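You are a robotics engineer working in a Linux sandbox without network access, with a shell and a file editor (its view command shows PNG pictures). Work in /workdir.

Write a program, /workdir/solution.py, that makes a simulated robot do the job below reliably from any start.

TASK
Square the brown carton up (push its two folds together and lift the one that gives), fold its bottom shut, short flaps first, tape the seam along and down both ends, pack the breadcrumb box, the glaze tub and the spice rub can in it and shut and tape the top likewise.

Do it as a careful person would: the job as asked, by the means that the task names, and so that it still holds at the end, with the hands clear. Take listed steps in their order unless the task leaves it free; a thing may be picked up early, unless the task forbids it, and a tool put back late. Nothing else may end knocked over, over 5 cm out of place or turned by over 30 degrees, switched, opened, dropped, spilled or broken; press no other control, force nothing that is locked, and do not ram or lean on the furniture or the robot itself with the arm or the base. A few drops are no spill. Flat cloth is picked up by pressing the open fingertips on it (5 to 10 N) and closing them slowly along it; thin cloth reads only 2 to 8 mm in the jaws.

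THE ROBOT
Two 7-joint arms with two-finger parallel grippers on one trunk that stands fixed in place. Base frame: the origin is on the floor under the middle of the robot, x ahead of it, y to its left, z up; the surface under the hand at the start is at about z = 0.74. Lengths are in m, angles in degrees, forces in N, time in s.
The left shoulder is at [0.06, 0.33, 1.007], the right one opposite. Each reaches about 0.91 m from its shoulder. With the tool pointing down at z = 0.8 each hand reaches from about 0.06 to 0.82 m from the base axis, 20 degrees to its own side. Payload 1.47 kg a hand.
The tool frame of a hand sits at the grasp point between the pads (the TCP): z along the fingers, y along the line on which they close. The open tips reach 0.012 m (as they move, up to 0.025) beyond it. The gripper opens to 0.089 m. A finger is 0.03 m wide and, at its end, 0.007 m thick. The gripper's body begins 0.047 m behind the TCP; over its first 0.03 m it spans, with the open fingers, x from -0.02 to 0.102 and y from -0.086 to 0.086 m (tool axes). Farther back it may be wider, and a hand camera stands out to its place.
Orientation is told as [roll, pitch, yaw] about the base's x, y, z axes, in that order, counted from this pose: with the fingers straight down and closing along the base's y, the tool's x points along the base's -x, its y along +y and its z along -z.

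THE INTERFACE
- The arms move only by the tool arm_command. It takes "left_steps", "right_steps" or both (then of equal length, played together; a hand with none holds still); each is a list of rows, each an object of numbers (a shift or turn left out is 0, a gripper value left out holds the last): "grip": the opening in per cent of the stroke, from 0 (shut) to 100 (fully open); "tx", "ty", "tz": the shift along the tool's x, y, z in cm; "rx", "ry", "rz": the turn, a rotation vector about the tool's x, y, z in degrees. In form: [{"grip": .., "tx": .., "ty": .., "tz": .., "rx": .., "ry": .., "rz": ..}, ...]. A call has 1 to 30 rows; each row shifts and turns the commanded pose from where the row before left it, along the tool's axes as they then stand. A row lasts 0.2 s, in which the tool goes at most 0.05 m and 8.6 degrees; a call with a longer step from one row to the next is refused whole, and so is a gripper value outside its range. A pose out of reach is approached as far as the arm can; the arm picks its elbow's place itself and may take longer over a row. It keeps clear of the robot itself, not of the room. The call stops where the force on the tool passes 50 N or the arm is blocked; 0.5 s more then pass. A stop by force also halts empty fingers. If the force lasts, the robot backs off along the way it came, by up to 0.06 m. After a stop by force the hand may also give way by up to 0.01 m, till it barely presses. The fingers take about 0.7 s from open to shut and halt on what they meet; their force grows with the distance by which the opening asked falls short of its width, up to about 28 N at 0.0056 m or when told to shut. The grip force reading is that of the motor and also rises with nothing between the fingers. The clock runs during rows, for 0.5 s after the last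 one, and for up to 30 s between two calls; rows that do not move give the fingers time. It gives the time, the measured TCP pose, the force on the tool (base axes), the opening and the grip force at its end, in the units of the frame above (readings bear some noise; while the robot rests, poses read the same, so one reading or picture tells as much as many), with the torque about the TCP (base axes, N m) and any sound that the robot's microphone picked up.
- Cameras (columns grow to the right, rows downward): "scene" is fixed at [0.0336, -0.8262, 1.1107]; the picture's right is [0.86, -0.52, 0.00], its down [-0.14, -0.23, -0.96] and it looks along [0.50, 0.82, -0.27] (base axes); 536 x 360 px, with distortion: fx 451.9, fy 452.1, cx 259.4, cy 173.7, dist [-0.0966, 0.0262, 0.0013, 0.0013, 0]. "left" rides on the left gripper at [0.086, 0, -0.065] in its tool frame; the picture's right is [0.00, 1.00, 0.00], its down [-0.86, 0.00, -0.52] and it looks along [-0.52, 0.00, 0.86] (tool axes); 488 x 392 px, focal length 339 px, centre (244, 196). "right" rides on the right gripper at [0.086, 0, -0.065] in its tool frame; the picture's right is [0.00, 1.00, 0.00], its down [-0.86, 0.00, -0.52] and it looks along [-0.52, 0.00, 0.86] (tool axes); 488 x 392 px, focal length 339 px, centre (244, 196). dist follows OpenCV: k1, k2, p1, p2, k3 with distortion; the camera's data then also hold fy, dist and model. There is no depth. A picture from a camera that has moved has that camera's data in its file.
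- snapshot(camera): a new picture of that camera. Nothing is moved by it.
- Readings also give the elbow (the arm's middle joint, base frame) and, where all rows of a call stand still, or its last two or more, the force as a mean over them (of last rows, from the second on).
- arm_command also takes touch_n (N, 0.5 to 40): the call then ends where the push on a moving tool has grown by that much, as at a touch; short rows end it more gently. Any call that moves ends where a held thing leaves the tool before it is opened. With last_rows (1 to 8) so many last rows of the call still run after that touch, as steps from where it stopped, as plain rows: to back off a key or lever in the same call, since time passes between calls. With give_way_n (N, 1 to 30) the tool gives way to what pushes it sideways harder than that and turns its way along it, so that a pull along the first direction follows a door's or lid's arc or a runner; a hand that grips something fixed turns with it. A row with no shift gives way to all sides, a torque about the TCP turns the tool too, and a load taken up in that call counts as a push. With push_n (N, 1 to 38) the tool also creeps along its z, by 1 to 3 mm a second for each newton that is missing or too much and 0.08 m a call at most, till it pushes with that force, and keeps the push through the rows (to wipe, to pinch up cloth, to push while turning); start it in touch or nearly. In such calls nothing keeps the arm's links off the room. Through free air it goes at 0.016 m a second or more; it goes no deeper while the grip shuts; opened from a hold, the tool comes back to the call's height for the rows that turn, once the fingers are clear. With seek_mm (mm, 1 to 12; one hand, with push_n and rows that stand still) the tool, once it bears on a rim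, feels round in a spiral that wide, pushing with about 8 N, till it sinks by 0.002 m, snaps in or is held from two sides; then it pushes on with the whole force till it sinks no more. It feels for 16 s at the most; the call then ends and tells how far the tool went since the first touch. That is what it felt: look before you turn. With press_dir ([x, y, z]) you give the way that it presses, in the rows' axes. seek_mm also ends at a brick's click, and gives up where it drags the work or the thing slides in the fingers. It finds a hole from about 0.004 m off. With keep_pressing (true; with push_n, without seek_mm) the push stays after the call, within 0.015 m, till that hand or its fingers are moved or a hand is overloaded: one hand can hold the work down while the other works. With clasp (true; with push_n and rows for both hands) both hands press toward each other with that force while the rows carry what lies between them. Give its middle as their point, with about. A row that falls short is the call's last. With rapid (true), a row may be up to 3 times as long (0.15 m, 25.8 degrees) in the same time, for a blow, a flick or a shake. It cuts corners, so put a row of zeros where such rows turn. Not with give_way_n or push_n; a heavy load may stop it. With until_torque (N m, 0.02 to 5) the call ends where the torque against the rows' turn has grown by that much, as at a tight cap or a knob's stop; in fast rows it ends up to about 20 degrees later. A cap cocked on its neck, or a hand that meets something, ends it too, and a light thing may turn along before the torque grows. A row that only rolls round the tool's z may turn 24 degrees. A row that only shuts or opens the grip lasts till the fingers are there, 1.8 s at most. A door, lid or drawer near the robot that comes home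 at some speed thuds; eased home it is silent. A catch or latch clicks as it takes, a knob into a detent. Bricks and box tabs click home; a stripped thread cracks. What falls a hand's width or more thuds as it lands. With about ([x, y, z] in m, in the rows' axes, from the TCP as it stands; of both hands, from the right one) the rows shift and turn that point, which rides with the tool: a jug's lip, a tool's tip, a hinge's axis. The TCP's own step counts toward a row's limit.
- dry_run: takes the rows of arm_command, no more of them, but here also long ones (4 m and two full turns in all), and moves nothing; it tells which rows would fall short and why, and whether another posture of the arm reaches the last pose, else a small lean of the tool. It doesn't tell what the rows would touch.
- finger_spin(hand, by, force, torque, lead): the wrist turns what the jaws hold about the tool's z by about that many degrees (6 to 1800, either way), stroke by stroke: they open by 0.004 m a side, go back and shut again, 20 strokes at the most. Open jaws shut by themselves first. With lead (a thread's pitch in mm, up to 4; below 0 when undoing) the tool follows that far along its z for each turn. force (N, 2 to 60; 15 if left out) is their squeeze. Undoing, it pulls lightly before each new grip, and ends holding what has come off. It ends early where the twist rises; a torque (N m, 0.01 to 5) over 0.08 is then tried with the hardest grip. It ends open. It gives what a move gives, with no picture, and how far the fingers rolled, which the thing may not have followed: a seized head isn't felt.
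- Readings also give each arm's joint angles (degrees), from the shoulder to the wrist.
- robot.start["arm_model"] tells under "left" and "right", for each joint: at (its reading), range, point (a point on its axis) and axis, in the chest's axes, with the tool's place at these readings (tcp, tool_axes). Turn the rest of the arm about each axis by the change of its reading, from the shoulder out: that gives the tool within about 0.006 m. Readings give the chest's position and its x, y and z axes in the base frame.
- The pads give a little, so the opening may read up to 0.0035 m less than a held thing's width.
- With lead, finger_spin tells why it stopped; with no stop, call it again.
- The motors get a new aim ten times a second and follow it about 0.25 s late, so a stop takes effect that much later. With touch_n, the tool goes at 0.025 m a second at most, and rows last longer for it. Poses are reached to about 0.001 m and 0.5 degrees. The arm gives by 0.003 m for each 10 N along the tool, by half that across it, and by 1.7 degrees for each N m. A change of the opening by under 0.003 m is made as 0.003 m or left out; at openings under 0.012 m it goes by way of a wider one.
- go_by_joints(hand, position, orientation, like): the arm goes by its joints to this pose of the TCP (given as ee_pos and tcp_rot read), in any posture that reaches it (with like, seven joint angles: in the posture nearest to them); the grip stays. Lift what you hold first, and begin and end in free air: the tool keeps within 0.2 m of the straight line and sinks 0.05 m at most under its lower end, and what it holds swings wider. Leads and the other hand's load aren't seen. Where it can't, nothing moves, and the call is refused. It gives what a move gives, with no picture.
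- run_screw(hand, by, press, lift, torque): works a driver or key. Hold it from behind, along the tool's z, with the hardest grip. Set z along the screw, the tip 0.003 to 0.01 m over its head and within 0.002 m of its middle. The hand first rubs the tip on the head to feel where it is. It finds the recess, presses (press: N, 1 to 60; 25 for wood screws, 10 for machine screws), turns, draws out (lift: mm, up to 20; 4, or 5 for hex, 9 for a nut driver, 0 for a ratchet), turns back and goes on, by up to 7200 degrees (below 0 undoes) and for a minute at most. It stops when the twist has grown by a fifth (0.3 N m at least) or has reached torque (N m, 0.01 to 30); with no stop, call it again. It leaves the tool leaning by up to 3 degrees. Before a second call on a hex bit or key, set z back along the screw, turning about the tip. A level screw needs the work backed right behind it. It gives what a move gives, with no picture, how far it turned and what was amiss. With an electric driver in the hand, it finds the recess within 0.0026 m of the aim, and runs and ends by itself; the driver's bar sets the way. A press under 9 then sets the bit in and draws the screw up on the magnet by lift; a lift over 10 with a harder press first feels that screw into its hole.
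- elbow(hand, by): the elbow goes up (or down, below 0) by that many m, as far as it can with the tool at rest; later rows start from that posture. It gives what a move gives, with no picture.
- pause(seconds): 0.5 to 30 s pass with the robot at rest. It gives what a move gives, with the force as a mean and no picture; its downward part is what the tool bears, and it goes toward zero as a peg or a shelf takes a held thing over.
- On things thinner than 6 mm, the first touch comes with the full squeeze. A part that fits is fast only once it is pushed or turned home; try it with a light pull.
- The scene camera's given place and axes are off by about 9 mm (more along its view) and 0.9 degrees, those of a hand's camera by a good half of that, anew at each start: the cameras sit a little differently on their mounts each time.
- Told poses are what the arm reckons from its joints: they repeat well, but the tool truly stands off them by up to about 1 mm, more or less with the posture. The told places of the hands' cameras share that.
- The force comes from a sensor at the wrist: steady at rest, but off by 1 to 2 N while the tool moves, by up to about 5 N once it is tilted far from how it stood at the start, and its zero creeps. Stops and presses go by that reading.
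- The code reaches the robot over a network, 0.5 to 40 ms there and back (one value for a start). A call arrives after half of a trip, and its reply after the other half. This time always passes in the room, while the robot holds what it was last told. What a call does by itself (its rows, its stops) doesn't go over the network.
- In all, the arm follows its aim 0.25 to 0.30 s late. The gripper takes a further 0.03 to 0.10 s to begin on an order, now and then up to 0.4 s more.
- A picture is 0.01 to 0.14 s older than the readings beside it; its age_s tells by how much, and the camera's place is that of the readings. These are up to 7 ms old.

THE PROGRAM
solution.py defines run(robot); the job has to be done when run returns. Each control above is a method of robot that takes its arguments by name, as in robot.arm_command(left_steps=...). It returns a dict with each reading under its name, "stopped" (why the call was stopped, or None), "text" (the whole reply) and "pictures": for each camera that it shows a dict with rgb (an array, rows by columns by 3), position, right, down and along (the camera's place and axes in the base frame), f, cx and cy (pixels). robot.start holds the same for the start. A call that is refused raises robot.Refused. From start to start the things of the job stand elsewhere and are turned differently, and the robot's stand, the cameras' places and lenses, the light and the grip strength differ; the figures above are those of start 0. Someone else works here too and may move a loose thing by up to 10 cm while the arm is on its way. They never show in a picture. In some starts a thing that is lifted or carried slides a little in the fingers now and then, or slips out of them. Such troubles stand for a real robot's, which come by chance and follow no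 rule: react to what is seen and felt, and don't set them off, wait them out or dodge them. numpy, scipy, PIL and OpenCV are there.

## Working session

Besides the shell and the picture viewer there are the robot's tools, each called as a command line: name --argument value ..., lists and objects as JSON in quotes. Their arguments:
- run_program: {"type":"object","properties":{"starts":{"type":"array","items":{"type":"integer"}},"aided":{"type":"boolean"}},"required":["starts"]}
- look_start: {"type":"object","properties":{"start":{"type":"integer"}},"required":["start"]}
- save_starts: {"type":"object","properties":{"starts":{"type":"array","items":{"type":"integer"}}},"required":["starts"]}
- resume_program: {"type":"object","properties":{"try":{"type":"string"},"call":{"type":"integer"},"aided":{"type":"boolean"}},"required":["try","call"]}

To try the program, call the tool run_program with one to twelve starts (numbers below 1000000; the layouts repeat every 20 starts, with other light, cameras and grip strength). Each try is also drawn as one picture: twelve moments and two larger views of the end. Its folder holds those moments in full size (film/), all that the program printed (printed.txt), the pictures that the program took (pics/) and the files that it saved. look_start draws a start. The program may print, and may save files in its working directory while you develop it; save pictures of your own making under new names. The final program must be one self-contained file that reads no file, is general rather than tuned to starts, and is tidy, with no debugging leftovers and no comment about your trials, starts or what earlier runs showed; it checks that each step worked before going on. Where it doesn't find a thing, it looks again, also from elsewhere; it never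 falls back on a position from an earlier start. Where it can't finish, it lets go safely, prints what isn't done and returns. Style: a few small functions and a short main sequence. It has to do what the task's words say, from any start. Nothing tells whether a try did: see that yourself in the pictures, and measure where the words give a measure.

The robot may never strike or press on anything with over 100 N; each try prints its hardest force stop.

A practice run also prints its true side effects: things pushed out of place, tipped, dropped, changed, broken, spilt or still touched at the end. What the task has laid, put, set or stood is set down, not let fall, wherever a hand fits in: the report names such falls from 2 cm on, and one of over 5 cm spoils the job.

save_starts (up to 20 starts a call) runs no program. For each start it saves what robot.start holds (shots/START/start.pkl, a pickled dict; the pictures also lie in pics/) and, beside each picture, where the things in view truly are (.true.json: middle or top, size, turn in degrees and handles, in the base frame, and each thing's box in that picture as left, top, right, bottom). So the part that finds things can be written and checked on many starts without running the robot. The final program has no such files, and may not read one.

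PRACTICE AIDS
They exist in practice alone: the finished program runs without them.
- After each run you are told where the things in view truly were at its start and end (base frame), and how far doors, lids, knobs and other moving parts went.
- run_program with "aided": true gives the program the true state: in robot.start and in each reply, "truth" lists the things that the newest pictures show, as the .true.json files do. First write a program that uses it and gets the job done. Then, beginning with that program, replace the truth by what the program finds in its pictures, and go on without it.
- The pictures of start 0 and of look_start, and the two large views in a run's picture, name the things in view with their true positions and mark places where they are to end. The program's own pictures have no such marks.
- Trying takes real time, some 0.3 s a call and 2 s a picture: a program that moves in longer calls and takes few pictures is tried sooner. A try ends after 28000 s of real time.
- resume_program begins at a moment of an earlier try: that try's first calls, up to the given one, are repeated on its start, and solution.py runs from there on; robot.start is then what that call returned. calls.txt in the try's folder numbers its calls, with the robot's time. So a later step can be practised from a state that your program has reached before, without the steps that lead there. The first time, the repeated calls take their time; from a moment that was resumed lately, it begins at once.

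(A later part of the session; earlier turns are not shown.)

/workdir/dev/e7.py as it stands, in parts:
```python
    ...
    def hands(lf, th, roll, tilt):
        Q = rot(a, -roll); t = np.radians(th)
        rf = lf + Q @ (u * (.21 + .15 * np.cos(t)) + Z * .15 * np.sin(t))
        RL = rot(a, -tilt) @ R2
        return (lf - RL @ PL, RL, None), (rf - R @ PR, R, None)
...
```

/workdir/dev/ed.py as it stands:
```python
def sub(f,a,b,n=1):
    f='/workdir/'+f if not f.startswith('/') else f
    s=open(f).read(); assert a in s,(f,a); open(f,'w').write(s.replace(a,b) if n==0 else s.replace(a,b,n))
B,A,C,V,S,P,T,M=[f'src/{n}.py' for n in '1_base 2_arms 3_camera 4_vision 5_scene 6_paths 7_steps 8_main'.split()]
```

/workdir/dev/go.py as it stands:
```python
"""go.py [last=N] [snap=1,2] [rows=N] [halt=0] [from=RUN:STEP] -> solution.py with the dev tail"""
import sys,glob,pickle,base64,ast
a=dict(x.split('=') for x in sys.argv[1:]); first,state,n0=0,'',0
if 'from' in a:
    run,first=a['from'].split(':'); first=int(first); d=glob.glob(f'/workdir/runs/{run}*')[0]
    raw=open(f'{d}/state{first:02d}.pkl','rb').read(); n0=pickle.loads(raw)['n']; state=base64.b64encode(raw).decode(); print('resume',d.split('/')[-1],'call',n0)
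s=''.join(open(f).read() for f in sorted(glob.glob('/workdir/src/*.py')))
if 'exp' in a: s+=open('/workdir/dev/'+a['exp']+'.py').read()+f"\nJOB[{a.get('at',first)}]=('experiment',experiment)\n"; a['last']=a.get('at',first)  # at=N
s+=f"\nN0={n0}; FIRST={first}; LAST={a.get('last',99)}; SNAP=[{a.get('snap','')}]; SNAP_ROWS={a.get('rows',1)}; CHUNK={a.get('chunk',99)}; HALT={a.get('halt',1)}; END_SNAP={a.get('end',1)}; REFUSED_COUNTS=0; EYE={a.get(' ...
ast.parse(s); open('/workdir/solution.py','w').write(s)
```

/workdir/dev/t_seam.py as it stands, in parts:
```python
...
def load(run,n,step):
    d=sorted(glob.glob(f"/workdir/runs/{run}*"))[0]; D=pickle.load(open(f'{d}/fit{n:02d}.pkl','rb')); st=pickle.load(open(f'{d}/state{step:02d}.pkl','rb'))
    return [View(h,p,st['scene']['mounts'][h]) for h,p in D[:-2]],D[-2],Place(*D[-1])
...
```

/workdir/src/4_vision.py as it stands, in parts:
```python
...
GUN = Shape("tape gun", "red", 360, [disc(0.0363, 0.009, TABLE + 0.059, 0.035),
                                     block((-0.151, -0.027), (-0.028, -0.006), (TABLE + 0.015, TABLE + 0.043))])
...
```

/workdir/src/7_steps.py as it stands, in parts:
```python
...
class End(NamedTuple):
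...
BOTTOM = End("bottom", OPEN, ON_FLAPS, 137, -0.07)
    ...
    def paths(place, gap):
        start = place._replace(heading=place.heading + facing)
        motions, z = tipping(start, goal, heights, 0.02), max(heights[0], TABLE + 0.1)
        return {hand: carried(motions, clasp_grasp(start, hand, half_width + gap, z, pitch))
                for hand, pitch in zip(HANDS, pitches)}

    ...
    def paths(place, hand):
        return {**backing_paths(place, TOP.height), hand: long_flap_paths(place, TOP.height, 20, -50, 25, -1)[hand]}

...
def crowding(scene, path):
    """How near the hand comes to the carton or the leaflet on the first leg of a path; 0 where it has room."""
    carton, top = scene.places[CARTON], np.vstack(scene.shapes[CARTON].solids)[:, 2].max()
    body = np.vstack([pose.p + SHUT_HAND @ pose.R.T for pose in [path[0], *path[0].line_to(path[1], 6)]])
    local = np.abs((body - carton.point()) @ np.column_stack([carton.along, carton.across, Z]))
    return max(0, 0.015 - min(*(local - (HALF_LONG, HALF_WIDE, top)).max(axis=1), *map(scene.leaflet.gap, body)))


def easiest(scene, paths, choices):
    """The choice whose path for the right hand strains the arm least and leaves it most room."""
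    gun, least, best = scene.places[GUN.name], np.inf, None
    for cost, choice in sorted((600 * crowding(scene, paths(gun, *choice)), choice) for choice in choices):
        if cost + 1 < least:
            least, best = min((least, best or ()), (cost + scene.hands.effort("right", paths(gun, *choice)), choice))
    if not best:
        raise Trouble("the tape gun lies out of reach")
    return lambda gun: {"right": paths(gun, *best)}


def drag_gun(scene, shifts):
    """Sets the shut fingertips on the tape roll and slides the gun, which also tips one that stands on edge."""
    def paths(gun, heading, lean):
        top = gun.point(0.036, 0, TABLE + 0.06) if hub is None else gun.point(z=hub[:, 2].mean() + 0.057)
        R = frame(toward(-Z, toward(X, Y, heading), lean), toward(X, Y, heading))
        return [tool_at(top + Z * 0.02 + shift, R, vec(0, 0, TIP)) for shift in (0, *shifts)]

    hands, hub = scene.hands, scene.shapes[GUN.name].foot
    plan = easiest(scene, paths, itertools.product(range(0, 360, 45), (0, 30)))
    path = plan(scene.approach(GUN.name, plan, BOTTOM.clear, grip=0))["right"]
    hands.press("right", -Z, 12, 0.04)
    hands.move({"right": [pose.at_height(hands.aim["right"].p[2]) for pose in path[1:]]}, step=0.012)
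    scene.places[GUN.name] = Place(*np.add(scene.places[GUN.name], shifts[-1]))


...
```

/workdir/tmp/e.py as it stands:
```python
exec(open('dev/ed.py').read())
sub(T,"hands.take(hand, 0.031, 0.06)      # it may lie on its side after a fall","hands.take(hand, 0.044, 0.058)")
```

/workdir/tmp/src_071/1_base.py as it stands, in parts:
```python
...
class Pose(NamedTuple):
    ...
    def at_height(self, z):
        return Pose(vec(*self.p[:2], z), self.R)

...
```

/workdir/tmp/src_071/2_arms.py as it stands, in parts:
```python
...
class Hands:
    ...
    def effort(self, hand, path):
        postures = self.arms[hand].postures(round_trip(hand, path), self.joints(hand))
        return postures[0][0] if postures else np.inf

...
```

```bash
cd /workdir; python3 - <<'E'
exec(open('dev/ed.py').read())
sub(T,'''    gun, least, best = scene.places[GUN.name], np.inf, None
    for cost, choice in sorted((600 * crowding(scene, paths(gun, *choice)), choice) for choice in choices):
        if cost + 1 < least:
            least, best = min((least, best or ()), (cost + scene.hands.effort("right", paths(gun, *choice)), choice))
    if not best:
''','''    gun, least, best = scene.places[GUN.name], np.inf, None
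    for cost, choice in sorted((600 * crowding(scene, paths(gun, *choice)), choice) for choice in choices):
        if cost + 1 < least:
            path = paths(gun, *choice)
            cost += scene.hands.effort("right", [path[0].at_height(BOTTOM.clear), *path])
            least, best = (cost, choice) if cost < least else (least, best)
    if best is None:
''')
sub(T,"itertools.product(range(0, 360, 45), (0, 30))","itertools.product(range(0, 360, 45), (0, 25, 45))")
E
time python3 dev/t_fetch.py 2>&1 | cut -c1-700
```

```text
0 0(0.56,-0.03,-100)e0c5,e1c0 | 0(0.55,0.01,-100)e0c19,e1c0 | 2(0.37,-0.29,-170)e0c0,e0c0,e0c0,e0c0 | 2(0.40,-0.30,140)e0c0,e0c0,e0c0 | 1(0.43,-0.40,-147)e1c0,e1c0 | 1(0.49,-0.29,43)e0c0,e1c0,e1c0
1 0(0.61,-0.07,-100)e0c0,e0c0 | 0(0.60,-0.03,-100)e0c0,e0c0 | 0(0.52,-0.49,91)e0c0 | 0(0.46,-0.43,-35)e0c0 | 0(0.62,-0.23,-80)e0c0,e0c0 | 2(0.22,-0.24,-15)e0c0,e0c0,e0c0
3 0(0.66,-0.09,-100)e0c0,e0c0 | 0(0.66,-0.05,-100)e0c0,e0c0 | 0(0.63,-0.44,-39)e0c0 | 0(0.37,-0.34,141)e1c0 | 0(0.68,-0.29,93)e0c0,e0c0 | 2(0.71,-0.45,126)e0c0,e0c0,e0c0
7 0(0.53,0.05,-100)e0c14,e1c0 | 0(0.52,0.09,-100)e0c14,e1c0 | 2(0.36,-0.37,-20)e0c0,e2c0 | 2(0.56,-0.48,-167)e0c0,e0c0,e1c0,e1c0 | 0(0.50,-0.27,150)e0c0,e1c0 | 1(0.21,-0.40,69)e1c0,e1c0,e1c0
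10 0(0.54,-0.01,-100)e0c9,e1c0 | 0(0.52,0.03,-100)e0c19,e1c0 | 2(0.74,-0.43,88)e1c0,e0c0,e1c0 | 2(0.39,-0.36,38)e0c0,e1c0 | 1(0.28,-0.38,-42)e12c0,e1c0 | 0(0.29,-0.27,-22)e1c0,e1c0
17 0(0.66,-0.09,-100)e0c0,e0c0 | 0(0.66,-0.05,-100)e0c0,e0c0 | 1(0.63,-0.49,-89)e0c0,e0c0 | 1(0.55,-0.46,179)e0c0,e0c0 | 2(0.22,-0.22,39)e1c0,e0c0,e0c0 | 2(0.20,-0.41,-121)e0c0,e0c0,e1c0
real	1m43.991s
user	3m3.305s
sys	0m0.198s
```

```bash
cd /workdir
python3 dev/go.py exp=x4 at=6 halt=0 shows=0 end=0
```

```text
(no output)
```

run_program --starts '[0,3,11,17]' --aided true

```text
start 0: the program ran to its end; ended at 888 s after 404 calls; force stops 0; side effects: none; picture: runs/074_start0/film.png
truly, at the start (base frame, m): brown carton middle [0.364, -0.026, 0.742], turned -80.0 degrees; breadcrumb box middle [0.248, 0.148, 0.76], turned 167.0 degrees; brown carton inside top [0.32, -0.034, 0.818], turned -80.0 degrees; glaze tub middle [0.482, 0.167, 0.761], turned 135.0 degrees; spice rub can middle [0.387, 0.211, 0.758], turned 71.0 degrees; brown carton back top flap middle [0.477, -0.159, 0.751], turned to 0.0 degrees (shut 90.0, open 0.0); brown carton back wall middle [0.389, -0.174, 0.751], turned to 178.0 degrees (shut 90.0, open 0.0); brown carton right top flap middle [0.478, -0.189, 0.744], turned to -0.0 degrees (shut 90.0, open 0.0); brown carton right wall middle [0.395, -0.204, 0.744], turned to 2.0 degrees (shut 90.0, open 0.0); brown carton left top flap middle [0.443, 0.018, 0.748], turned to 0.0 degrees (shut 90.0, open 0.0); brown carton front top flap middle [0.452, -0.011, 0.742], turned to 0.0 degrees (shut 90.0, open 0.0); brown carton back bottom flap middle [0.302, -0.189, 0.751], turned to 0.0 degrees (shut 90.0, open 0.0); brown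 carton left wall middle [0.359, 0.004, 0.748], turned to 2.0 degrees (shut 90.0, open 0.0); brown carton right bottom flap middle [0.311, -0.218, 0.744], turned to -0.0 degrees (shut 90.0, open 0.0); carton leaflet middle [0.703, -0.194, 0.873], turned -90.0 degrees; brown carton front bottom flap middle [0.277, -0.041, 0.742], turned to 0.0 degrees (shut 90.0, open 0.0)
truly, at the end (base frame, m): brown carton middle [0.369, -0.007, 0.866], turned -159.0 degrees; breadcrumb box middle [0.248, 0.148, 0.76], turned 167.0 degrees; brown carton inside top [0.396, -0.078, 0.911], turned -159.0 degrees; brown carton front bottom flap middle [0.38, -0.035, 0.94], turned to 53.0 degrees (shut 90.0, open 0.0); brown carton left bottom flap middle [0.457, -0.054, 0.914], turned to 88.8 degrees (shut 90.0, open 0.0); brown carton back bottom flap middle [0.407, -0.127, 0.944], turned to 46.3 degrees (shut 90.0, open 0.0); brown carton left wall middle [0.493, -0.042, 0.866], turned to 87.4 degrees (shut 90.0, open 0.0); brown carton right bottom flap middle [0.329, -0.105, 0.914], turned to 88.6 degrees (shut 90.0, open 0.0); brown carton back wall middle [0.417, -0.153, 0.866], turned to 92.6 degrees (shut 90.0, open 0.0); red tape gun middle [0.548, -0.349, 0.767], turned -62.0 degrees; brown carton right wall middle [0.293, -0.117, 0.866], turned to 87.4 degrees (shut 90.0, open 0.0); brown carton left top flap middle [0.493, -0.042, 0.782], turned to 0.0 degrees (shut 90.0, open 0.0); carton leaflet middle [0.704, -0.194, 0.873], turned -89.0 degrees; brown carton back top flap middle [0.417, -0.152, 0.778], turned to 0.6 degrees (shut 90.0, open 0.0)
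truly, parts that move: brown carton back top flap turns from 90 (shut) to 0 (open) degrees: 0 at the start, -0.1 to 2.5 on the way, 0.6 at the end; brown carton back wall turns from 90 (shut) to 0 (open) degrees: 178 at the start, 45 to 178 on the way, 92.6 at the end; brown carton right top flap turns from 90 (shut) to 0 (open) degrees: -0 at the start, -0 to -0 on the way, -0 at the end; brown carton right wall turns from 90 (shut) to 0 (open) degrees: 2 at the start, 2 to 135 on the way, 87.4 at the end; brown carton left top flap turns from 90 (shut) to 0 (open) degrees: 0 at the start, 0 to 0 on the way, 0 at the end; brown carton front top flap turns from 90 (shut) to 0 (open) degrees: 0 at the start, -1.4 to 1.1 on the way, 0.6 at the end; brown carton back bottom flap turns from 90 (shut) to 0 (open) degrees: 0 at the start, -2 to 84.1 on the way, 46.3 at the end; brown carton left wall turns from 90 (shut) to 0 (open) degrees: 2 at the start, 2 to 135.1 on the way, 87.4 at the end
Trying to fetch: the hands did not get to the tape gun.
Trying to fetch: the hands did not get to the tape gun.
Trying to fetch: the hands did not get to the tape gun.
Trying to fetch: the hands did not get to the tape gun.
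Trying to fetch: the hands did not get to the tape gun.

start 3: the program ran to its end; ended at 421 s after 301 calls; force stops 0; side effects: none; picture: runs/074_start3/film.png
truly, at the start (base frame, m): brown carton middle [0.42, -0.078, 0.742], turned -77.0 degrees; breadcrumb box middle [0.414, 0.238, 0.76], turned -94.0 degrees; brown carton inside top [0.377, -0.088, 0.818], turned -77.0 degrees; glaze tub middle [0.397, 0.092, 0.761], turned -76.0 degrees; spice rub can middle [0.599, 0.102, 0.758], turned -159.0 degrees; brown carton back top flap middle [0.541, -0.203, 0.751], turned to 0.0 degrees (shut 90.0, open 0.0); brown carton right top flap middle [0.544, -0.234, 0.744], turned to -0.0 degrees (shut 90.0, open 0.0); carton leaflet middle [0.799, -0.118, 0.873], turned -82.0 degrees; brown carton back wall middle [0.455, -0.224, 0.751], turned to 178.0 degrees (shut 90.0, open 0.0); brown carton right wall middle [0.462, -0.253, 0.744], turned to 2.0 degrees (shut 90.0, open 0.0); red tape gun middle [0.51, -0.461, 0.769], turned -8.0 degrees; brown carton front top flap middle [0.507, -0.057, 0.742], turned to 0.0 degrees (shut 90.0, open 0.0); brown carton right bottom flap middle [0.379, -0.272, 0.744], turned to -0.0 degrees (shut 90.0, open 0.0); brown carton back bottom flap middle [0.368, -0.244, 0.751], turned to 0.0 degrees (shut 90.0, open 0.0); brown carton left top flap middle [0.496, -0.029, 0.748], turned to 0.0 degrees (shut 90.0, open 0.0); brown carton left wall middle [0.414, -0.048, 0.748], turned to 2.0 degrees (shut 90.0, open 0.0)
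truly, at the end (base frame, m): brown carton middle [0.48, -0.036, 0.866], turned -171.0 degrees; breadcrumb box middle [0.414, 0.238, 0.76], turned -94.0 degrees; glaze tub middle [0.397, 0.092, 0.761], turned -76.0 degrees; red tape gun middle [0.635, -0.311, 0.801], turned -134.0 degrees; brown carton back wall middle [0.496, -0.189, 0.866], turned to 92.5 degrees (shut 90.0, open 0.0); brown carton back top flap middle [0.496, -0.188, 0.778], turned to 0.5 degrees (shut 90.0, open 0.0); brown carton back bottom flap middle [0.492, -0.161, 0.943], turned to 46.7 degrees (shut 90.0, open 0.0); brown carton left wall middle [0.593, -0.096, 0.866], turned to 87.5 degrees (shut 90.0, open 0.0); brown carton left bottom flap middle [0.556, -0.1, 0.914], turned to 88.8 degrees (shut 90.0, open 0.0); brown carton front bottom flap middle [0.484, -0.066, 0.94], turned to 53.0 degrees (shut 90.0, open 0.0); brown carton right bottom flap middle [0.42, -0.124, 0.914], turned to 88.6 degrees (shut 90.0, open 0.0); carton leaflet middle [0.803, -0.116, 0.873], turned -81.0 degrees; brown carton right wall middle [0.382, -0.128, 0.866], turned to 87.5 degrees (shut 90.0, open 0.0); brown carton right top flap middle [0.382, -0.128, 0.782], turned to -0.0 degrees (shut 90.0, open 0.0); brown carton front top flap middle [0.48, -0.036, 0.778], turned to 0.7 degrees (shut 90.0, open 0.0)
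truly, parts that move: brown carton back top flap turns from 90 (shut) to 0 (open) degrees: 0 at the start, 0 to 2.7 on the way, 0.5 at the end; brown carton right top flap turns from 90 (shut) to 0 (open) degrees: -0 at the start, -0 to -0 on the way, -0 at the end; brown carton back wall turns from 90 (shut) to 0 (open) degrees: 178 at the start, 45 to 178 on the way, 92.5 at the end; brown carton right wall turns from 90 (shut) to 0 (open) degrees: 2 at the start, 2 to 135 on the way, 87.5 at the end; brown carton front top flap turns from 90 (shut) to 0 (open) degrees: 0 at the start, -1.4 to 1.1 on the way, 0.7 at the end; brown carton right bottom flap turns from 90 (shut) to 0 (open) degrees: -0 at the start, -0 to 132.5 on the way, 88.6 at the end; brown carton back bottom flap turns from 90 (shut) to 0 (open) degrees: 0 at the start, -2.1 to 84.9 on the way, 46.7 at the end; brown carton left top flap turns from 90 (shut) to 0 (open) degrees: 0 at the start, 0 to 0 on the way, 0 at the end
Trying to fetch: the right hand felt nothing to press on.
Trying to fetch: the right hand felt nothing to press on.
Trying to fetch: the right hand felt nothing to press on.
Trying to fetch: the right hand felt nothing to press on.
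Trying to fetch: the right hand felt nothing to press on.

start 11: the program ran to its end; ended at 1259 s after 641 calls; force stops 1, the hardest at 66 N; side effects: none; picture: runs/074_start11/film.png
truly, at the start (base frame, m): brown carton middle [0.467, -0.042, 0.742], turned -124.0 degrees; breadcrumb box middle [0.315, 0.184, 0.76], turned 2.0 degrees; brown carton inside top [0.43, -0.017, 0.818], turned -124.0 degrees; glaze tub middle [0.529, 0.207, 0.761], turned 138.0 degrees; spice rub can middle [0.636, 0.268, 0.758], turned 76.0 degrees; brown carton back wall middle [0.383, -0.166, 0.751], turned to 178.0 degrees (shut 90.0, open 0.0); brown carton back top flap middle [0.456, -0.216, 0.751], turned to 0.0 degrees (shut 90.0, open 0.0); brown carton right wall middle [0.365, -0.191, 0.744], turned to 2.0 degrees (shut 90.0, open 0.0); brown carton right top flap middle [0.436, -0.239, 0.744], turned to -0.0 degrees (shut 90.0, open 0.0); brown carton front top flap middle [0.54, -0.092, 0.742], turned to 0.0 degrees (shut 90.0, open 0.0); brown carton left wall middle [0.484, -0.017, 0.748], turned to 2.0 degrees (shut 90.0, open 0.0); brown carton back bottom flap middle [0.309, -0.116, 0.751], turned to 0.0 degrees (shut 90.0, open 0.0); brown carton left top flap middle [0.554, -0.065, 0.748], turned to 0.0 degrees (shut 90.0, open 0.0); brown carton right bottom flap middle [0.295, -0.143, 0.744], turned to -0.0 degrees (shut 90.0, open 0.0); brown carton front bottom flap middle [0.394, 0.008, 0.742], turned to 0.0 degrees (shut 90.0, open 0.0); brown carton left bottom flap middle [0.414, 0.031, 0.748], turned to 0.0 degrees (shut 90.0, open 0.0)
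truly, at the end (base frame, m): brown carton middle [0.32, 0.029, 0.866], turned -154.0 degrees; breadcrumb box middle [0.315, 0.184, 0.76], turned 2.0 degrees; brown carton inside top [0.354, -0.04, 0.911], turned -154.0 degrees; glaze tub middle [0.522, 0.212, 0.761], turned 138.0 degrees; spice rub can middle [0.636, 0.268, 0.758], turned 76.0 degrees; brown carton front bottom flap middle [0.334, 0.002, 0.94], turned to 52.5 degrees (shut 90.0, open 0.0); brown carton back bottom flap middle [0.37, -0.088, 0.944], turned to 44.5 degrees (shut 90.0, open 0.0); brown carton left bottom flap middle [0.412, -0.01, 0.914], turned to 88.8 degrees (shut 90.0, open 0.0); brown carton right bottom flap middle [0.29, -0.072, 0.914], turned to 88.6 degrees (shut 90.0, open 0.0); brown carton left wall middle [0.447, 0.005, 0.866], turned to 87.4 degrees (shut 90.0, open 0.0); brown carton back wall middle [0.381, -0.112, 0.866], turned to 92.6 degrees (shut 90.0, open 0.0); brown carton right wall middle [0.255, -0.088, 0.866], turned to 87.4 degrees (shut 90.0, open 0.0); red tape gun middle [0.448, -0.433, 0.767], turned -160.0 degrees; brown carton back top flap middle [0.381, -0.111, 0.778], turned to 0.4 degrees (shut 90.0, open 0.0)
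truly, parts that move: brown carton back wall turns from 90 (shut) to 0 (open) degrees: 178 at the start, 45 to 178 on the way, 92.6 at the end; brown carton back top flap turns from 90 (shut) to 0 (open) degrees: 0 at the start, 0 to 2.6 on the way, 0.4 at the end; brown carton right wall turns from 90 (shut) to 0 (open) degrees: 2 at the start, 2 to 135 on the way, 87.4 at the end; brown carton right top flap turns from 90 (shut) to 0 (open) degrees: -0 at the start, -0 to -0 on the way, -0 at the end; brown carton front top flap turns from 90 (shut) to 0 (open) degrees: 0 at the start, -1.7 to 1.6 on the way, 1.6 at the end; brown carton left wall turns from 90 (shut) to 0 (open) degrees: 2 at the start, 2 to 135.1 on the way, 87.4 at the end; brown carton back bottom flap turns from 90 (shut) to 0 (open) degrees: 0 at the start, -2.1 to 81.6 on the way, 44.5 at the end; brown carton left top flap turns from 90 (shut) to 0 (open) degrees: 0 at the start, 0 to 0.6 on the way, 0.6 at the end
Trying to fetch: the arm was stopped: stopped in row 13 (right hand): the force on the tool passed its limit at 66 N (the readings are from after the stop); the commanded pose is now the measured one.
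Trying to fetch: the right arm has no posture for its next path.
Trying to fetch: the hands did not get to the tape gun.
Trying to fetch: the hands did not get to the tape gun.
Trying to fetch: the hands did not get to the tape gun.
Trying to fetch: the hands did not get to the tape gun.

start 17: the program ran to its end; ended at 807 s after 385 calls; force stops 1, the hardest at 50 N; side effects: none; picture: runs/074_start17/film.png
truly, at the start (base frame, m): brown carton middle [0.472, -0.003, 0.742], turned -80.0 degrees; breadcrumb box middle [0.511, 0.353, 0.76], turned 175.0 degrees; brown carton inside top [0.428, -0.011, 0.818], turned -80.0 degrees; glaze tub middle [0.699, 0.237, 0.761], turned 1.0 degrees; spice rub can middle [0.577, 0.175, 0.758], turned 57.0 degrees; brown carton back wall middle [0.498, -0.15, 0.751], turned to 178.0 degrees (shut 90.0, open 0.0); brown carton back bottom flap middle [0.411, -0.166, 0.751], turned to 0.0 degrees (shut 90.0, open 0.0); brown carton right bottom flap middle [0.42, -0.195, 0.744], turned to -0.0 degrees (shut 90.0, open 0.0); brown carton right wall middle [0.504, -0.18, 0.744], turned to 2.0 degrees (shut 90.0, open 0.0); brown carton front bottom flap middle [0.384, -0.018, 0.742], turned to 0.0 degrees (shut 90.0, open 0.0); brown carton back top flap middle [0.586, -0.134, 0.751], turned to 0.0 degrees (shut 90.0, open 0.0); brown carton left bottom flap middle [0.383, 0.012, 0.748], turned to 0.0 degrees (shut 90.0, open 0.0); brown carton left wall middle [0.466, 0.027, 0.748], turned to 2.0 degrees (shut 90.0, open 0.0); brown carton right top flap middle [0.587, -0.165, 0.744], turned to -0.0 degrees (shut 90.0, open 0.0); brown carton front top flap middle [0.559, 0.013, 0.742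], turned to 0.0 degrees (shut 90.0, open 0.0); brown carton left top flap middle [0.55, 0.042, 0.748], turned to 0.0 degrees (shut 90.0, open 0.0)
truly, at the end (base frame, m): brown carton middle [0.482, -0.035, 0.866], turned -173.0 degrees; breadcrumb box middle [0.511, 0.353, 0.76], turned 175.0 degrees; brown carton front bottom flap middle [0.486, -0.065, 0.94], turned to 52.9 degrees (shut 90.0, open 0.0); brown carton back bottom flap middle [0.491, -0.161, 0.944], turned to 45.3 degrees (shut 90.0, open 0.0); brown carton right bottom flap middle [0.42, -0.121, 0.914], turned to 88.6 degrees (shut 90.0, open 0.0); brown carton left bottom flap middle [0.556, -0.101, 0.914], turned to 88.8 degrees (shut 90.0, open 0.0); brown carton back wall middle [0.495, -0.188, 0.866], turned to 92.6 degrees (shut 90.0, open 0.0); brown carton right wall middle [0.382, -0.125, 0.866], turned to 87.4 degrees (shut 90.0, open 0.0); red tape gun middle [0.497, -0.424, 0.767], turned -63.0 degrees; brown carton back top flap middle [0.494, -0.188, 0.778], turned to 0.3 degrees (shut 90.0, open 0.0); brown carton front top flap middle [0.482, -0.035, 0.778], turned to 0.8 degrees (shut 90.0, open 0.0)
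truly, parts that move: brown carton back wall turns from 90 (shut) to 0 (open) degrees: 178 at the start, 45 to 178 on the way, 92.6 at the end; brown carton back bottom flap turns from 90 (shut) to 0 (open) degrees: 0 at the start, -2.2 to 82.3 on the way, 45.3 at the end; brown carton right bottom flap turns from 90 (shut) to 0 (open) degrees: -0 at the start, -0 to 146 on the way, 88.6 at the end; brown carton right wall turns from 90 (shut) to 0 (open) degrees: 2 at the start, 2 to 135 on the way, 87.4 at the end; brown carton front bottom flap turns from 90 (shut) to 0 (open) degrees: 0 at the start, -1.1 to 90.3 on the way, 52.9 at the end; brown carton back top flap turns from 90 (shut) to 0 (open) degrees: 0 at the start, -0.1 to 2.2 on the way, 0.3 at the end; brown carton left bottom flap turns from 90 (shut) to 0 (open) degrees: 0 at the start, 0 to 125.9 on the way, 88.8 at the end; brown carton left wall turns from 90 (shut) to 0 (open) degrees: 2 at the start, 2 to 135.1 on the way, 87.4 at the end
Trying to fetch: the arm was stopped: stopped in row 1 (right hand): the force on the tool passed its limit at 50 N (the readings are from after the stop); the commanded pose is now the measured one.
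Trying to fetch: the hands did not get to the tape gun.
Trying to fetch: the hands did not get to the tape gun.
Trying to fetch: the hands did not get to the tape gun.
Trying to fetch: the hands did not get to the tape gun.
```

```bash
cd /workdir; for s in 0 3 11 17; do echo "== $s"; grep -n '^DROP\|^PRINT' runs/074_start$s/log.txt | cut -c1-190; done
```

```text
== 0
213:DROP 0 fell 16/33 [0.537, -0.35, 0.767] -57.0 176 t=267 home [ 0.405 -0.454 36.765]  mid=[ 0.393 -0.08   0.866] yaw=-159.0 tilt=9
292:PRINT Trying to fetch: the hands did not get to the tape gun.
368:PRINT Trying to fetch: the hands did not get to the tape gun.
444:PRINT Trying to fetch: the hands did not get to the tape gun.
520:PRINT Trying to fetch: the hands did not get to the tape gun.
596:PRINT Trying to fetch: the hands did not get to the tape gun.
598:DROP 0 FAILED [0.548, -0.349, 0.767] -62.0 176 t=888 home [ 0.405 -0.454 36.765]  mid=[ 0.393 -0.08   0.866] yaw=-159.0 tilt=9
== 3
203:DROP 0 fell 19/31 [0.635, -0.311, 0.801] -134.0 90 t=243 home [ 0.51  -0.457 -5.535]  mid=[ 0.488 -0.113  0.866] yaw=-171.0 tilt=9
244:PRINT Trying to fetch: the right hand felt nothing to press on.
281:PRINT Trying to fetch: the right hand felt nothing to press on.
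318:PRINT Trying to fetch: the right hand felt nothing to press on.
355:PRINT Trying to fetch: the right hand felt nothing to press on.
392:PRINT Trying to fetch: the right hand felt nothing to press on.
394:DROP 0 FAILED [0.635, -0.311, 0.801] -134.0 90 t=421 home [ 0.51  -0.457 -5.535]  mid=[ 0.488 -0.113  0.866] yaw=-171.0 tilt=9
== 11
204:DROP 0 fell 28/32 [0.571, -0.028, 0.769] -100.0 0 t=261 home [ 0.519 -0.389  9.337]  mid=[ 0.389 -0.062  0.866] yaw=-151.0 tilt=9
366:DROP 0 OK [0.522, -0.389, 0.769] 10.0 0 t=454 home [ 0.519 -0.389  9.337]  mid=[ 0.356 -0.043  0.866] yaw=-155.0 tilt=9
381:DROP 1 fell 31/32 [0.551, 0.035, 0.769] -103.0 0 t=480 home [ 0.519 -0.389  9.337]  mid=[ 0.351 -0.042  0.866] yaw=-154.0 tilt=9
484:PRINT Trying to fetch: the arm was stopped: stopped in row 13 (right hand): the force on the tool passed its limit at 66 N (the readings are from after the stop); the commanded pose is n
543:DROP 1 OK [0.52, -0.39, 0.769] 9.0 0 t=661 home [ 0.519 -0.389  9.337]  mid=[ 0.351 -0.042  0.866] yaw=-154.0 tilt=9
557:DROP 2 fell 26/32 None None None t=686 home [ 0.519 -0.389  9.337]  mid=[ 0.351 -0.042  0.866] yaw=-154.0 tilt=9
625:PRINT Trying to fetch: the right arm has no posture for its next path.
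736:PRINT Trying to fetch: the hands did not get to the tape gun.
803:PRINT Trying to fetch: the hands did not get to the tape gun.
870:PRINT Trying to fetch: the hands did not get to the tape gun.
937:PRINT Trying to fetch: the hands did not get to the tape gun.
939:DROP 2 FAILED [0.448, -0.433, 0.767] -160.0 176 t=1259 home [ 0.519 -0.389  9.337]  mid=[ 0.351 -0.042  0.866] yaw=-154.0 tilt=9
== 17
213:DROP 0 fell 23/32 [0.684, -0.263, 0.767] -56.0 176 t=253 home [ 0.624 -0.381  7.048]  mid=[ 0.488 -0.112  0.866] yaw=-173.0 tilt=9
272:PRINT Trying to fetch: the arm was stopped: stopped in row 1 (right hand): the force on the tool passed its limit at 50 N (the readings are from after the stop); the commanded pose is no
348:PRINT Trying to fetch: the hands did not get to the tape gun.
422:PRINT Trying to fetch: the hands did not get to the tape gun.
497:PRINT Trying to fetch: the hands did not get to the tape gun.
572:PRINT Trying to fetch: the hands did not get to the tape gun.
574:DROP 0 FAILED [0.497, -0.424, 0.767] -63.0 176 t=806 home [ 0.624 -0.381  7.048]  mid=[ 0.488 -0.112  0.866] yaw=-173.0 tilt=9
```

```bash
cd /workdir; awk '/^DROP/{f=1} f' runs/074_start0/log.txt | grep -v ' snap \|withdraw\|swing' | cut -c1-260 | sed 's/attempt>//; s/experiment>//' | head -50
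```

```text
DROP 0 fell 16/33 [0.537, -0.35, 0.767] -57.0 176 t=267 home [ 0.405 -0.454 36.765]  mid=[ 0.393 -0.08   0.866] yaw=-159.0 tilt=9
146 267.6 let_go right=2 |L [0.499 0.28 1.25 ] F[-0.2 0.2 0. ] w0.0 |R [0.422 -0.477 1.031] F[0.1 0.2 0.1] w88.9
   FIT#55 put_gun_back>find>identify carton[0/1] 0.96 [   0.391   -0.08  -159.246] from [   0.391   -0.079 -159.615] (2 views 0.1s) TRUE  mid=[ 0.393 -0.08   0.866] yaw=-159.0 tilt=90 bb=46 bt=1 bW=93 fb=53 ft=1 lb=89 lW=87 rb=89 rt=-0 rW=87
   FIT#56 put_gun_back>find>identify tape gun[2/5] 0.00 [ 0.402 -0.451 37.243] from [ 0.405 -0.456 36.449] (2 views 0.2s) TRUE [0.537, -0.35, 0.767] yaw=-57.0 tilt=176
   FIT#57 put_gun_back>find>identify tape gun[0/1] 0.40 [  0.43   -0.184 120.872] from [  0.423  -0.185 126.449] (2 views 0.0s) TRUE [0.537, -0.35, 0.767] yaw=-57.0 tilt=176
   FIT#58 put_gun_back>find>identify tape gun[0/1] 0.90 [  0.537  -0.35  -56.34 ] from [  0.533  -0.337 -53.551] (2 views 0.0s) TRUE [0.537, -0.35, 0.767] yaw=-57.0 tilt=176
   FIT#59 put_gun_back>find>identify tape gun[0/1] 0.75 [  0.429  -0.168 124.918] from [  0.421  -0.16  126.449] (2 views 0.1s) TRUE [0.537, -0.35, 0.767] yaw=-57.0 tilt=176
   FIT#60 put_gun_back>find>identify tape gun[0/1] 0.36 [  0.495  -0.236 109.206] from [ 0.52  -0.271 96.449] (2 views 0.1s) TRUE [0.537, -0.35, 0.767] yaw=-57.0 tilt=176
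   FIT#61 put_gun_back>find>identify tape gun[0/1] 0.10 [  0.496  -0.302 114.657] from [  0.496  -0.315 111.449] (2 views 0.1s) TRUE [0.537, -0.35, 0.767] yaw=-57.0 tilt=176
   FIT#62 put_gun_back>find>identify tape gun[0/1] 0.82 [  0.441  -0.169 122.314] from [  0.43   -0.171 126.449] (2 views 0.1s) TRUE [0.537, -0.35, 0.767] yaw=-57.0 tilt=176
   FIT#63 put_gun_back>find>identify tape gun[0/1] 0.82 [  0.442  -0.168 121.729] from [ 0.528 -0.275 96.449] (2 views 0.1s) TRUE [0.537, -0.35, 0.767] yaw=-57.0 tilt=176
   FIT#64 put_gun_back>find>identify tape gun[0/1] 0.30 [  0.539  -0.363 -65.538] from [  0.53   -0.354 -68.551] (2 views 0.1s) TRUE [0.537, -0.35, 0.767] yaw=-57.0 tilt=176
   FIT#65 put_gun_back>find>identify tape gun[0/1] 0.42 [  0.434  -0.178 117.325] from [  0.436  -0.156 111.449] (2 views 0.1s) TRUE [0.537, -0.35, 0.767] yaw=-57.0 tilt=176
   FIT#66 put_gun_back>find>identify tape gun[0/1] 0.38 [  0.432  -0.188 120.53 ] from [  0.472  -0.278 111.449] (2 views 0.1s) TRUE [0.537, -0.35, 0.767] yaw=-57.0 tilt=176
161 298.4 put_gun_back>shift_gun>move_gun>ready right=3 |L [0.419 0.03 1.204] F[-0.4 0.4 0.2] w0.0 |R [0.524 -0.299 1.043] F[-0.1 0.2 0.2] w48.8
   FIT#67 put_gun_back>shift_gun>move_gun>still_there tape gun[0/1] 0.95 [  0.536  -0.35  -56.626] from [  0.537  -0.35  -56.34 ] (1 views 0.0s) TRUE [0.537, -0.35, 0.767] yaw=-57.0 tilt=176
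163 308.3 put_gun_back>shift_gun>move_gun right=14 touch_n=5 |L [0.419 0.03 1.204] F[-0.2 0.2 0.1] w0.0 |R [0.524 -0.3  0.818] F[-0.6 0.2 1.1] w49.3 STOP stopped in row 12 (right hand): the force on the tool changed by as much as was asked; the comm
   FIT#68 put_gun_back>shift_gun>move_gun>find>identify tape gun[0/1] 0.88 [  0.536  -0.35  -56.281] from [  0.537  -0.35  -56.483] (2 views 0.1s) TRUE [0.537, -0.35, 0.767] yaw=-57.0 tilt=176
   FIT#69 put_gun_back>shift_gun>move_gun>find>identify tape gun[0/1] 0.88 [  0.536  -0.351 -56.527] from [  0.535  -0.337 -56.483] (2 views 0.0s) TRUE [0.537, -0.35, 0.767] yaw=-57.0 tilt=176
171 324.4 put_gun_back>shift_gun>move_gun>ready right=3 |L [0.482 0.03 1.193] F[-0.2 0.3 0.1] w0.0 |R [0.523 -0.297 1.043] F[0.1 0.2 0.2] w48.8
   FIT#70 put_gun_back>shift_gun>move_gun>still_there tape gun[0/1] 0.95 [  0.537  -0.349 -56.632] from [  0.536  -0.35  -56.281] (1 views 0.0s) TRUE [0.537, -0.35, 0.767] yaw=-57.0 tilt=176
173 334.4 put_gun_back>shift_gun>move_gun right=14 touch_n=5 |L [0.482 0.03 1.193] F[-0.4 0.3 -0.1] w0.0 |R [0.524 -0.298 0.818] F[-0.2 0.3 1.3] w48.8 STOP stopped in row 12 (right hand): the force on the tool changed by as much as was asked; the co
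   FIT#71 put_gun_back>shift_gun>move_gun>find>identify tape gun[0/1] 0.89 [  0.536  -0.35  -56.72 ] from [  0.536  -0.349 -56.457] (2 views 0.1s) TRUE [0.537, -0.35, 0.767] yaw=-57.0 tilt=176
   FIT#72 put_gun_back>shift_gun>move_gun>find>identify tape gun[0/1] 0.89 [  0.536  -0.35  -56.65 ] from [  0.535  -0.336 -56.457] (2 views 0.0s) TRUE [0.537, -0.35, 0.767] yaw=-57.0 tilt=176
181 351.5 put_gun_back>shift_gun>move_gun>ready right=3 |L [0.482 0.029 1.193] F[-0.3 0.1 0.3] w0.0 |R [0.524 -0.299 1.043] F[-0.2 0.3 -0.1] w48.8
   FIT#73 put_gun_back>shift_gun>move_gun>still_there tape gun[0/1] 0.95 [  0.537  -0.349 -56.844] from [  0.536  -0.35  -56.72 ] (1 views 0.0s) TRUE [0.537, -0.35, 0.767] yaw=-57.0 tilt=176
183 361.4 put_gun_back>shift_gun>move_gun right=14 touch_n=5 |L [0.481 0.029 1.193] F[-0.2 0.3 0.4] w0.0 |R [0.525 -0.299 0.818] F[-0.2 0.  1.2] w49.3 STOP stopped in row 12 (right hand): the force on the tool changed by as much as was asked; the co
   FIT#74 put_gun_back>shift_gun>move_gun>find>identify tape gun[0/1] 0.87 [  0.536  -0.35  -56.811] from [  0.536  -0.35  -56.782] (2 views 0.1s) TRUE [0.537, -0.35, 0.767] yaw=-57.0 tilt=176
   FIT#75 put_gun_back>shift_gun>move_gun>find>identify tape gun[0/1] 0.87 [  0.536  -0.351 -56.744] from [  0.535  -0.337 -56.782] (2 views 0.0s) TRUE [0.537, -0.35, 0.767] yaw=-57.0 tilt=176
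191 377.6 put_gun_back>shift_gun>move_gun>ready right=3 |L [0.482 0.03 1.193] F[-0.1 0.4 0.2] w0.0 |R [0.523 -0.299 1.044] F[-0.1 0.4 0.4] w48.8
   FIT#76 put_gun_back>shift_gun>move_gun>still_there tape gun[0/1] 0.95 [  0.537  -0.35  -57.123] from [  0.536  -0.35  -56.811] (1 views 0.0s) TRUE [0.537, -0.35, 0.767] yaw=-57.0 tilt=176
193 387.5 put_gun_back>shift_gun>move_gun right=14 touch_n=5 |L [0.482 0.029 1.193] F[0. 0.2 0.3] w0.0 |R [0.524 -0.3  0.818] F[-0.4 0.  1.3] w49.3 STOP stopped in row 12 (right hand): the force on the tool changed by as much as was asked; the comma
   FIT#77 put_gun_back>shift_gun>move_gun>find>identify tape gun[0/1] 0.89 [  0.536  -0.35  -57.123] from [  0.537  -0.35  -56.967] (2 views 0.1s) TRUE [0.537, -0.35, 0.767] yaw=-58.0 tilt=176
   FIT#78 put_gun_back>shift_gun>move_gun>find>identify tape gun[0/1] 0.89 [  0.537  -0.35  -56.921] from [  0.536  -0.338 -56.967] (2 views 0.0s) TRUE [0.537, -0.35, 0.767] yaw=-58.0 tilt=176
PRINT Trying to fetch: the hands did not get to the tape gun.
   FIT#79 put_gun_back>find>identify carton[0/1] 0.95 [   0.391   -0.081 -159.204] from [   0.391   -0.08  -159.246] (2 views 0.1s) TRUE  mid=[ 0.393 -0.08   0.866] yaw=-159.0 tilt=90 bb=46 bt=1 bW=93 fb=53 ft=1 lb=89 lW=87 rb=89 rt=-0 rW=87
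   FIT#80 put_gun_back>find>identify tape gun[1/5] 0.89 [  0.537  -0.35  -56.718] from [  0.536  -0.35  -57.123] (2 views 0.3s) TRUE [0.537, -0.35, 0.767] yaw=-58.0 tilt=176
   FIT#81 put_gun_back>find>identify tape gun[0/1] 0.36 [ 0.506 -0.282 94.335] from [ 0.51  -0.281 92.877] (2 views 0.0s) TRUE [0.537, -0.35, 0.767] yaw=-58.0 tilt=176
   FIT#82 put_gun_back>find>identify tape gun[0/1] 0.89 [  0.537  -0.35  -56.835] from [  0.536  -0.338 -57.123] (2 views 0.0s) TRUE [0.537, -0.35, 0.767] yaw=-58.0 tilt=176
   FIT#83 put_gun_back>find>identify tape gun[0/1] 0.74 [  0.569  -0.369 -58.08 ] from [  0.569  -0.364 -57.123] (2 views 0.1s) TRUE [0.537, -0.35, 0.767] yaw=-58.0 tilt=176
   FIT#84 put_gun_back>find>identify tape gun[0/1] 0.47 [ 0.508 -0.221 97.644] from [ 0.522 -0.27  92.877] (2 views 0.1s) TRUE [0.537, -0.35, 0.767] yaw=-58.0 tilt=176
   FIT#85 put_gun_back>find>identify tape gun[0/1] 0.43 [ 0.508 -0.235 99.484] from [ 0.524 -0.31  92.877] (2 views 0.1s) TRUE [0.537, -0.35, 0.767] yaw=-58.0 tilt=176
   FIT#86 put_gun_back>find>identify tape gun[0/1] 0.80 [   0.446   -0.163 -241.416] from [   0.435   -0.166 -237.123] (2 views 0.1s) TRUE [0.537, -0.35, 0.767] yaw=-58.0 tilt=176
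   FIT#87 put_gun_back>find>identify tape gun[0/1] 0.47 [ 0.513 -0.228 97.231] from [  0.494  -0.28  107.877] (2 views 0.1s) TRUE [0.537, -0.35, 0.767] yaw=-58.0 tilt=176
   FIT#88 put_gun_back>find>identify tape gun[0/1] 0.29 [  0.548  -0.36  -68.237] from [  0.538  -0.356 -72.123] (2 views 0.1s) TRUE [0.537, -0.35, 0.767] yaw=-58.0 tilt=176
   FIT#89 put_gun_back>find>identify tape gun[0/1] 0.39 [   0.449   -0.18  -240.928] from [   0.429   -0.165 -237.123] (2 views 0.1s) TRUE [0.537, -0.35, 0.767] yaw=-58.0 tilt=176
   FIT#90 put_gun_back>find>identify tape gun[0/1] 0.42 [  0.501  -0.224 100.453] from [  0.488  -0.275 107.877] (2 views 0.1s) TRUE [0.537, -0.35, 0.767] yaw=-58.0 tilt=176
212 418.4 put_gun_back>shift_gun>move_gun>ready right=3 |L [0.482 0.03 1.194] F[-0.2 0.3 0.3] w0.0 |R [0.525 -0.297 1.044] F[-0.1 0.3 0.4] w48.8
   FIT#91 put_gun_back>shift_gun>move_gun>still_there tape gun[0/1] 0.95 [  0.537  -0.349 -57.094] from [  0.537  -0.35  -56.718] (1 views 0.0s) TRUE [0.537, -0.35, 0.767] yaw=-58.0 tilt=176
214 428.4 put_gun_back>shift_gun>move_gun right=14 touch_n=5 |L [0.482 0.03 1.194] F[-0.3 0.  0.5] w0.0 |R [0.526 -0.297 0.818] F[-0.2 0.1 1.3] w49.3 STOP stopped in row 12 (right hand): the force on the tool changed by as much as was asked; the com
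```

```bash
cd /workdir; cat dev/sheet.py | head -20; grep -n "FIT#" runs/074_start17/log.txt | awk -F'FIT#' '{print $2}' | grep still_there | cut -c1-200 | tail -22 | head -8; awk '/^DROP/{f=1} f' runs/074_start17/log.txt | grep -v ' snap \|withdraw\|swing\|identify' | cut -c1-230 | sed 's/attempt>//; s/experiment>//; s/put_gun_back>//' | head -24
```

```text
import sys
from PIL import Image, ImageDraw
# sheet.py out cols scale files...
out,cols,sc=sys.argv[1],int(sys.argv[2]),float(sys.argv[3]); fs=sys.argv[4:]
ims=[Image.open(f).convert('RGB') for f in fs]
w=int(max(i.width for i in ims)*sc); h=int(max(i.height for i in ims)*sc)
W=Image.new('RGB',(w*cols,h*((len(ims)+cols-1)//cols)))
for k,(i,f) in enumerate(zip(ims,fs)):
    i=i.resize((int(i.width*sc),int(i.height*sc)),Image.LANCZOS)
    d=ImageDraw.Draw(i); t=f.split('/')[-1][:-4]; d.rectangle([0,0,6*len(t)+4,12],fill=(0,0,0)); d.text((2,0),t,fill=(255,255,0))
    W.paste(i,((k%cols)*w,(k//cols)*h))
W.save(out)
56 experiment>still_there tape gun[0/1] 0.97 [ 0.623 -0.384  5.063] from [ 0.624 -0.381  7.048] (1 views 0.0s) TRUE [0.623, -0.383, 0.769] yaw=5.0 tilt=0
57 experiment>still_there tape gun[0/1] 0.94 [  0.625  -0.365 -23.556] from [ 0.623 -0.383  6.056] (1 views 0.1s) TRUE [0.623, -0.383, 0.769] yaw=5.0 tilt=0
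72 experiment>put_gun_back>drag_gun>still_there tape gun[0/1] 0.93 [  0.685  -0.263 -55.112] from [  0.687  -0.264 -54.832] (1 views 0.0s) TRUE [0.684, -0.263, 0.767] yaw=-56.0 tilt=176
73 experiment>put_gun_back>drag_gun>still_there tape gun[0/1] 0.71 [  0.676  -0.249 -52.561] from [  0.686  -0.264 -54.972] (1 views 0.0s) TRUE [0.684, -0.263, 0.767] yaw=-56.0 tilt=176
75 experiment>put_gun_back>drag_gun>still_there tape gun[0/1] 0.93 [  0.685  -0.263 -55.15 ] from [  0.683  -0.259 -54.657] (1 views 0.0s) TRUE [0.684, -0.263, 0.767] yaw=-56.0 tilt=176
76 experiment>put_gun_back>drag_gun>still_there tape gun[0/1] 0.72 [  0.678  -0.25  -51.706] from [  0.684  -0.261 -54.903] (1 views 0.0s) TRUE [0.684, -0.263, 0.767] yaw=-56.0 tilt=176
89 experiment>put_gun_back>shift_gun>move_gun>still_there tape gun[0/1] 0.95 [  0.498  -0.425 -60.691] from [  0.497  -0.422 -60.575] (1 views 0.0s) TRUE [0.496, -0.424, 0.767] yaw=-61.0 tilt=176
92 experiment>put_gun_back>shift_gun>move_gun>still_there tape gun[0/1] 0.95 [  0.498  -0.425 -60.631] from [  0.498  -0.426 -60.571] (1 views 0.0s) TRUE [0.496, -0.424, 0.767] yaw=-61.0 tilt=176
DROP 0 fell 23/32 [0.684, -0.263, 0.767] -56.0 176 t=253 home [ 0.624 -0.381  7.048]  mid=[ 0.488 -0.112  0.866] yaw=-173.0 tilt=9
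157 279.6 drag_gun>ready right=6 |L [0.5  0.03 1.197] F[-0.3 -0.3 0.1] w0.0 |R [0.7  -0.303 1.043] F[-0.2 -0.4 -0.6] w0.0
   FIT#72 drag_gun>still_there tape gun[0/1] 0.93 [  0.685  -0.263 -55.112] from [  0.687  -0.264 -54.832] (1 views 0.0s) TRUE [0.684, -0.263, 0.767] yaw=-56.0 tilt=176
159 288.3 drag_gun right=11 touch_n=5 |L [0.5  0.03 1.197] F[-0.2 -0.2 0.2] w0.0 |R [0.7  -0.302 0.843] F[-0.4 -0.3 0.1] w0.0
   FIT#73 drag_gun>still_there tape gun[0/1] 0.71 [  0.676  -0.249 -52.561] from [  0.686  -0.264 -54.972] (1 views 0.0s) TRUE [0.684, -0.263, 0.767] yaw=-56.0 tilt=176
166 302.4 drag_gun>ready right=6 |L [0.5  0.03 1.197] F[-0.4 -0.2 0.1] w0.0 |R [0.697 -0.296 1.044] F[-0.4 0.1 0. ] w0.0
   FIT#75 drag_gun>still_there tape gun[0/1] 0.93 [  0.685  -0.263 -55.15 ] from [  0.683  -0.259 -54.657] (1 views 0.0s) TRUE [0.684, -0.263, 0.767] yaw=-56.0 tilt=176
168 311.1 drag_gun right=11 touch_n=5 |L [0.5  0.03 1.197] F[-0.2 -0.2 0.1] w0.0 |R [0.698 -0.297 0.843] F[-0.6 -0.4 -0.3] w0.0
   FIT#76 drag_gun>still_there tape gun[0/1] 0.72 [  0.678  -0.25  -51.706] from [  0.684  -0.261 -54.903] (1 views 0.0s) TRUE [0.684, -0.263, 0.767] yaw=-56.0 tilt=176
170 311.9 drag_gun>press>shift right=1 |L [0.5  0.03 1.197] F[-0.1 -0.3 0.2] w0.0 |R [0.698 -0.298 0.84 ] F[-0.3 -0.9 -0.2] w0.0
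171 312.7 drag_gun>press>shift right=1 |L [0.5  0.03 1.197] F[-0.3 -0.3 0.2] w0.0 |R [0.698 -0.298 0.837] F[-0.3 -0.6 0. ] w0.0
172 313.4 drag_gun>press>shift right=1 |L [0.5  0.03 1.197] F[-0.2 -0.3 0.2] w0.0 |R [0.698 -0.298 0.835] F[-0.2 0.  0.1] w0.0
173 314.2 drag_gun>press>shift right=1 |L [0.5  0.03 1.197] F[-0.2 -0.2 0.1] w0.0 |R [0.698 -0.298 0.831] F[-0.1 -0.6 -0.1] w0.0
174 315.0 drag_gun>press>shift right=1 |L [0.5  0.03 1.197] F[-0.3 -0.2 0.1] w0.0 |R [0.699 -0.298 0.828] F[-0.4 -0.4 -0.3] w0.0
175 315.7 drag_gun>press>shift right=1 |L [0.5  0.03 1.197] F[-0.3 -0.2 0.1] w0.0 |R [0.699 -0.299 0.828] F[-0.3 -1.3 3.2] w0.0
176 316.5 drag_gun>press>shift right=1 |L [0.5  0.03 1.197] F[-0.3 -0.2 0.3] w0.0 |R [0.7  -0.3  0.828] F[-1.3 -1.8 7.1] w0.0
177 317.2 drag_gun>press>shift right=1 |L [0.5  0.03 1.197] F[-0.4 -0.2 0.2] w0.0 |R [0.7  -0.3  0.828] F[-2.3 -2.  9.2] w0.0
178 318.0 drag_gun>press>shift right=1 |L [0.5  0.03 1.197] F[-0.3 -0.2 0.1] w0.0 |R [0.7  -0.3  0.828] F[-3. -2.2 10.4] w0.0
179 318.8 drag_gun>press>shift right=1 |L [0.499 0.03 1.197] F[-0.2 -0.2 0.2] w0.0 |R [0.7  -0.3  0.827] F[-3.3 -2.1 11.7] w0.0
180 325.4 drag_gun right=30 |L [0.5  0.03 1.197] F[-0.6 0.  0. ] w0.0 |R [0.518 -0.465 0.828] F[2.7 -0.1 14.9] w0.0
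181 326.4 drag_gun right=1 |L [0.5  0.03 1.197] F[-0.4 -0.1 0.1] w0.0 |R [0.506 -0.465 0.827] F[-1. -0.6 1.3] w0.0 STOP stopped in row 1 (right hand): the force on the tool passed its limit at 50 N (the rea
PRINT Trying to fetch: the arm was stopped: stopped in row 1 (right hand): the force on the tool passed its limit at 50 N (the readings are from after the stop); the commanded pose is now the measured one.
182 327.4 let_go right=2 |L [0.5  0.03 1.197] F[-0.4 -0.2 0.2] w0.0 |R [0.497 -0.473 0.853] F[-0.5 -0.1 -0.1] w0.0
194 349.1 shift_gun>move_gun>ready right=2 |L [0.438 0.029 1.177] F[-0.5 -0.1 0.4] w0.0 |R [0.488 -0.37  1.044] F[-0.4 0.2 0.1] w48.7
```

```bash
cd /workdir; python3 - <<'E'
import pickle,numpy as np
from PIL import Image
ims=[]
for r,n in (('074_start0',67),('074_start0',58)):
    d=pickle.load(open(f'runs/{r}/fit{n:02d}.pkl','rb'))
    for h,p in d[:-2]: ims.append(np.asarray(p['rgb']))
Image.fromarray(np.hstack(ims)).save('tmp/a.png')
E
```

```text
(no output)
```

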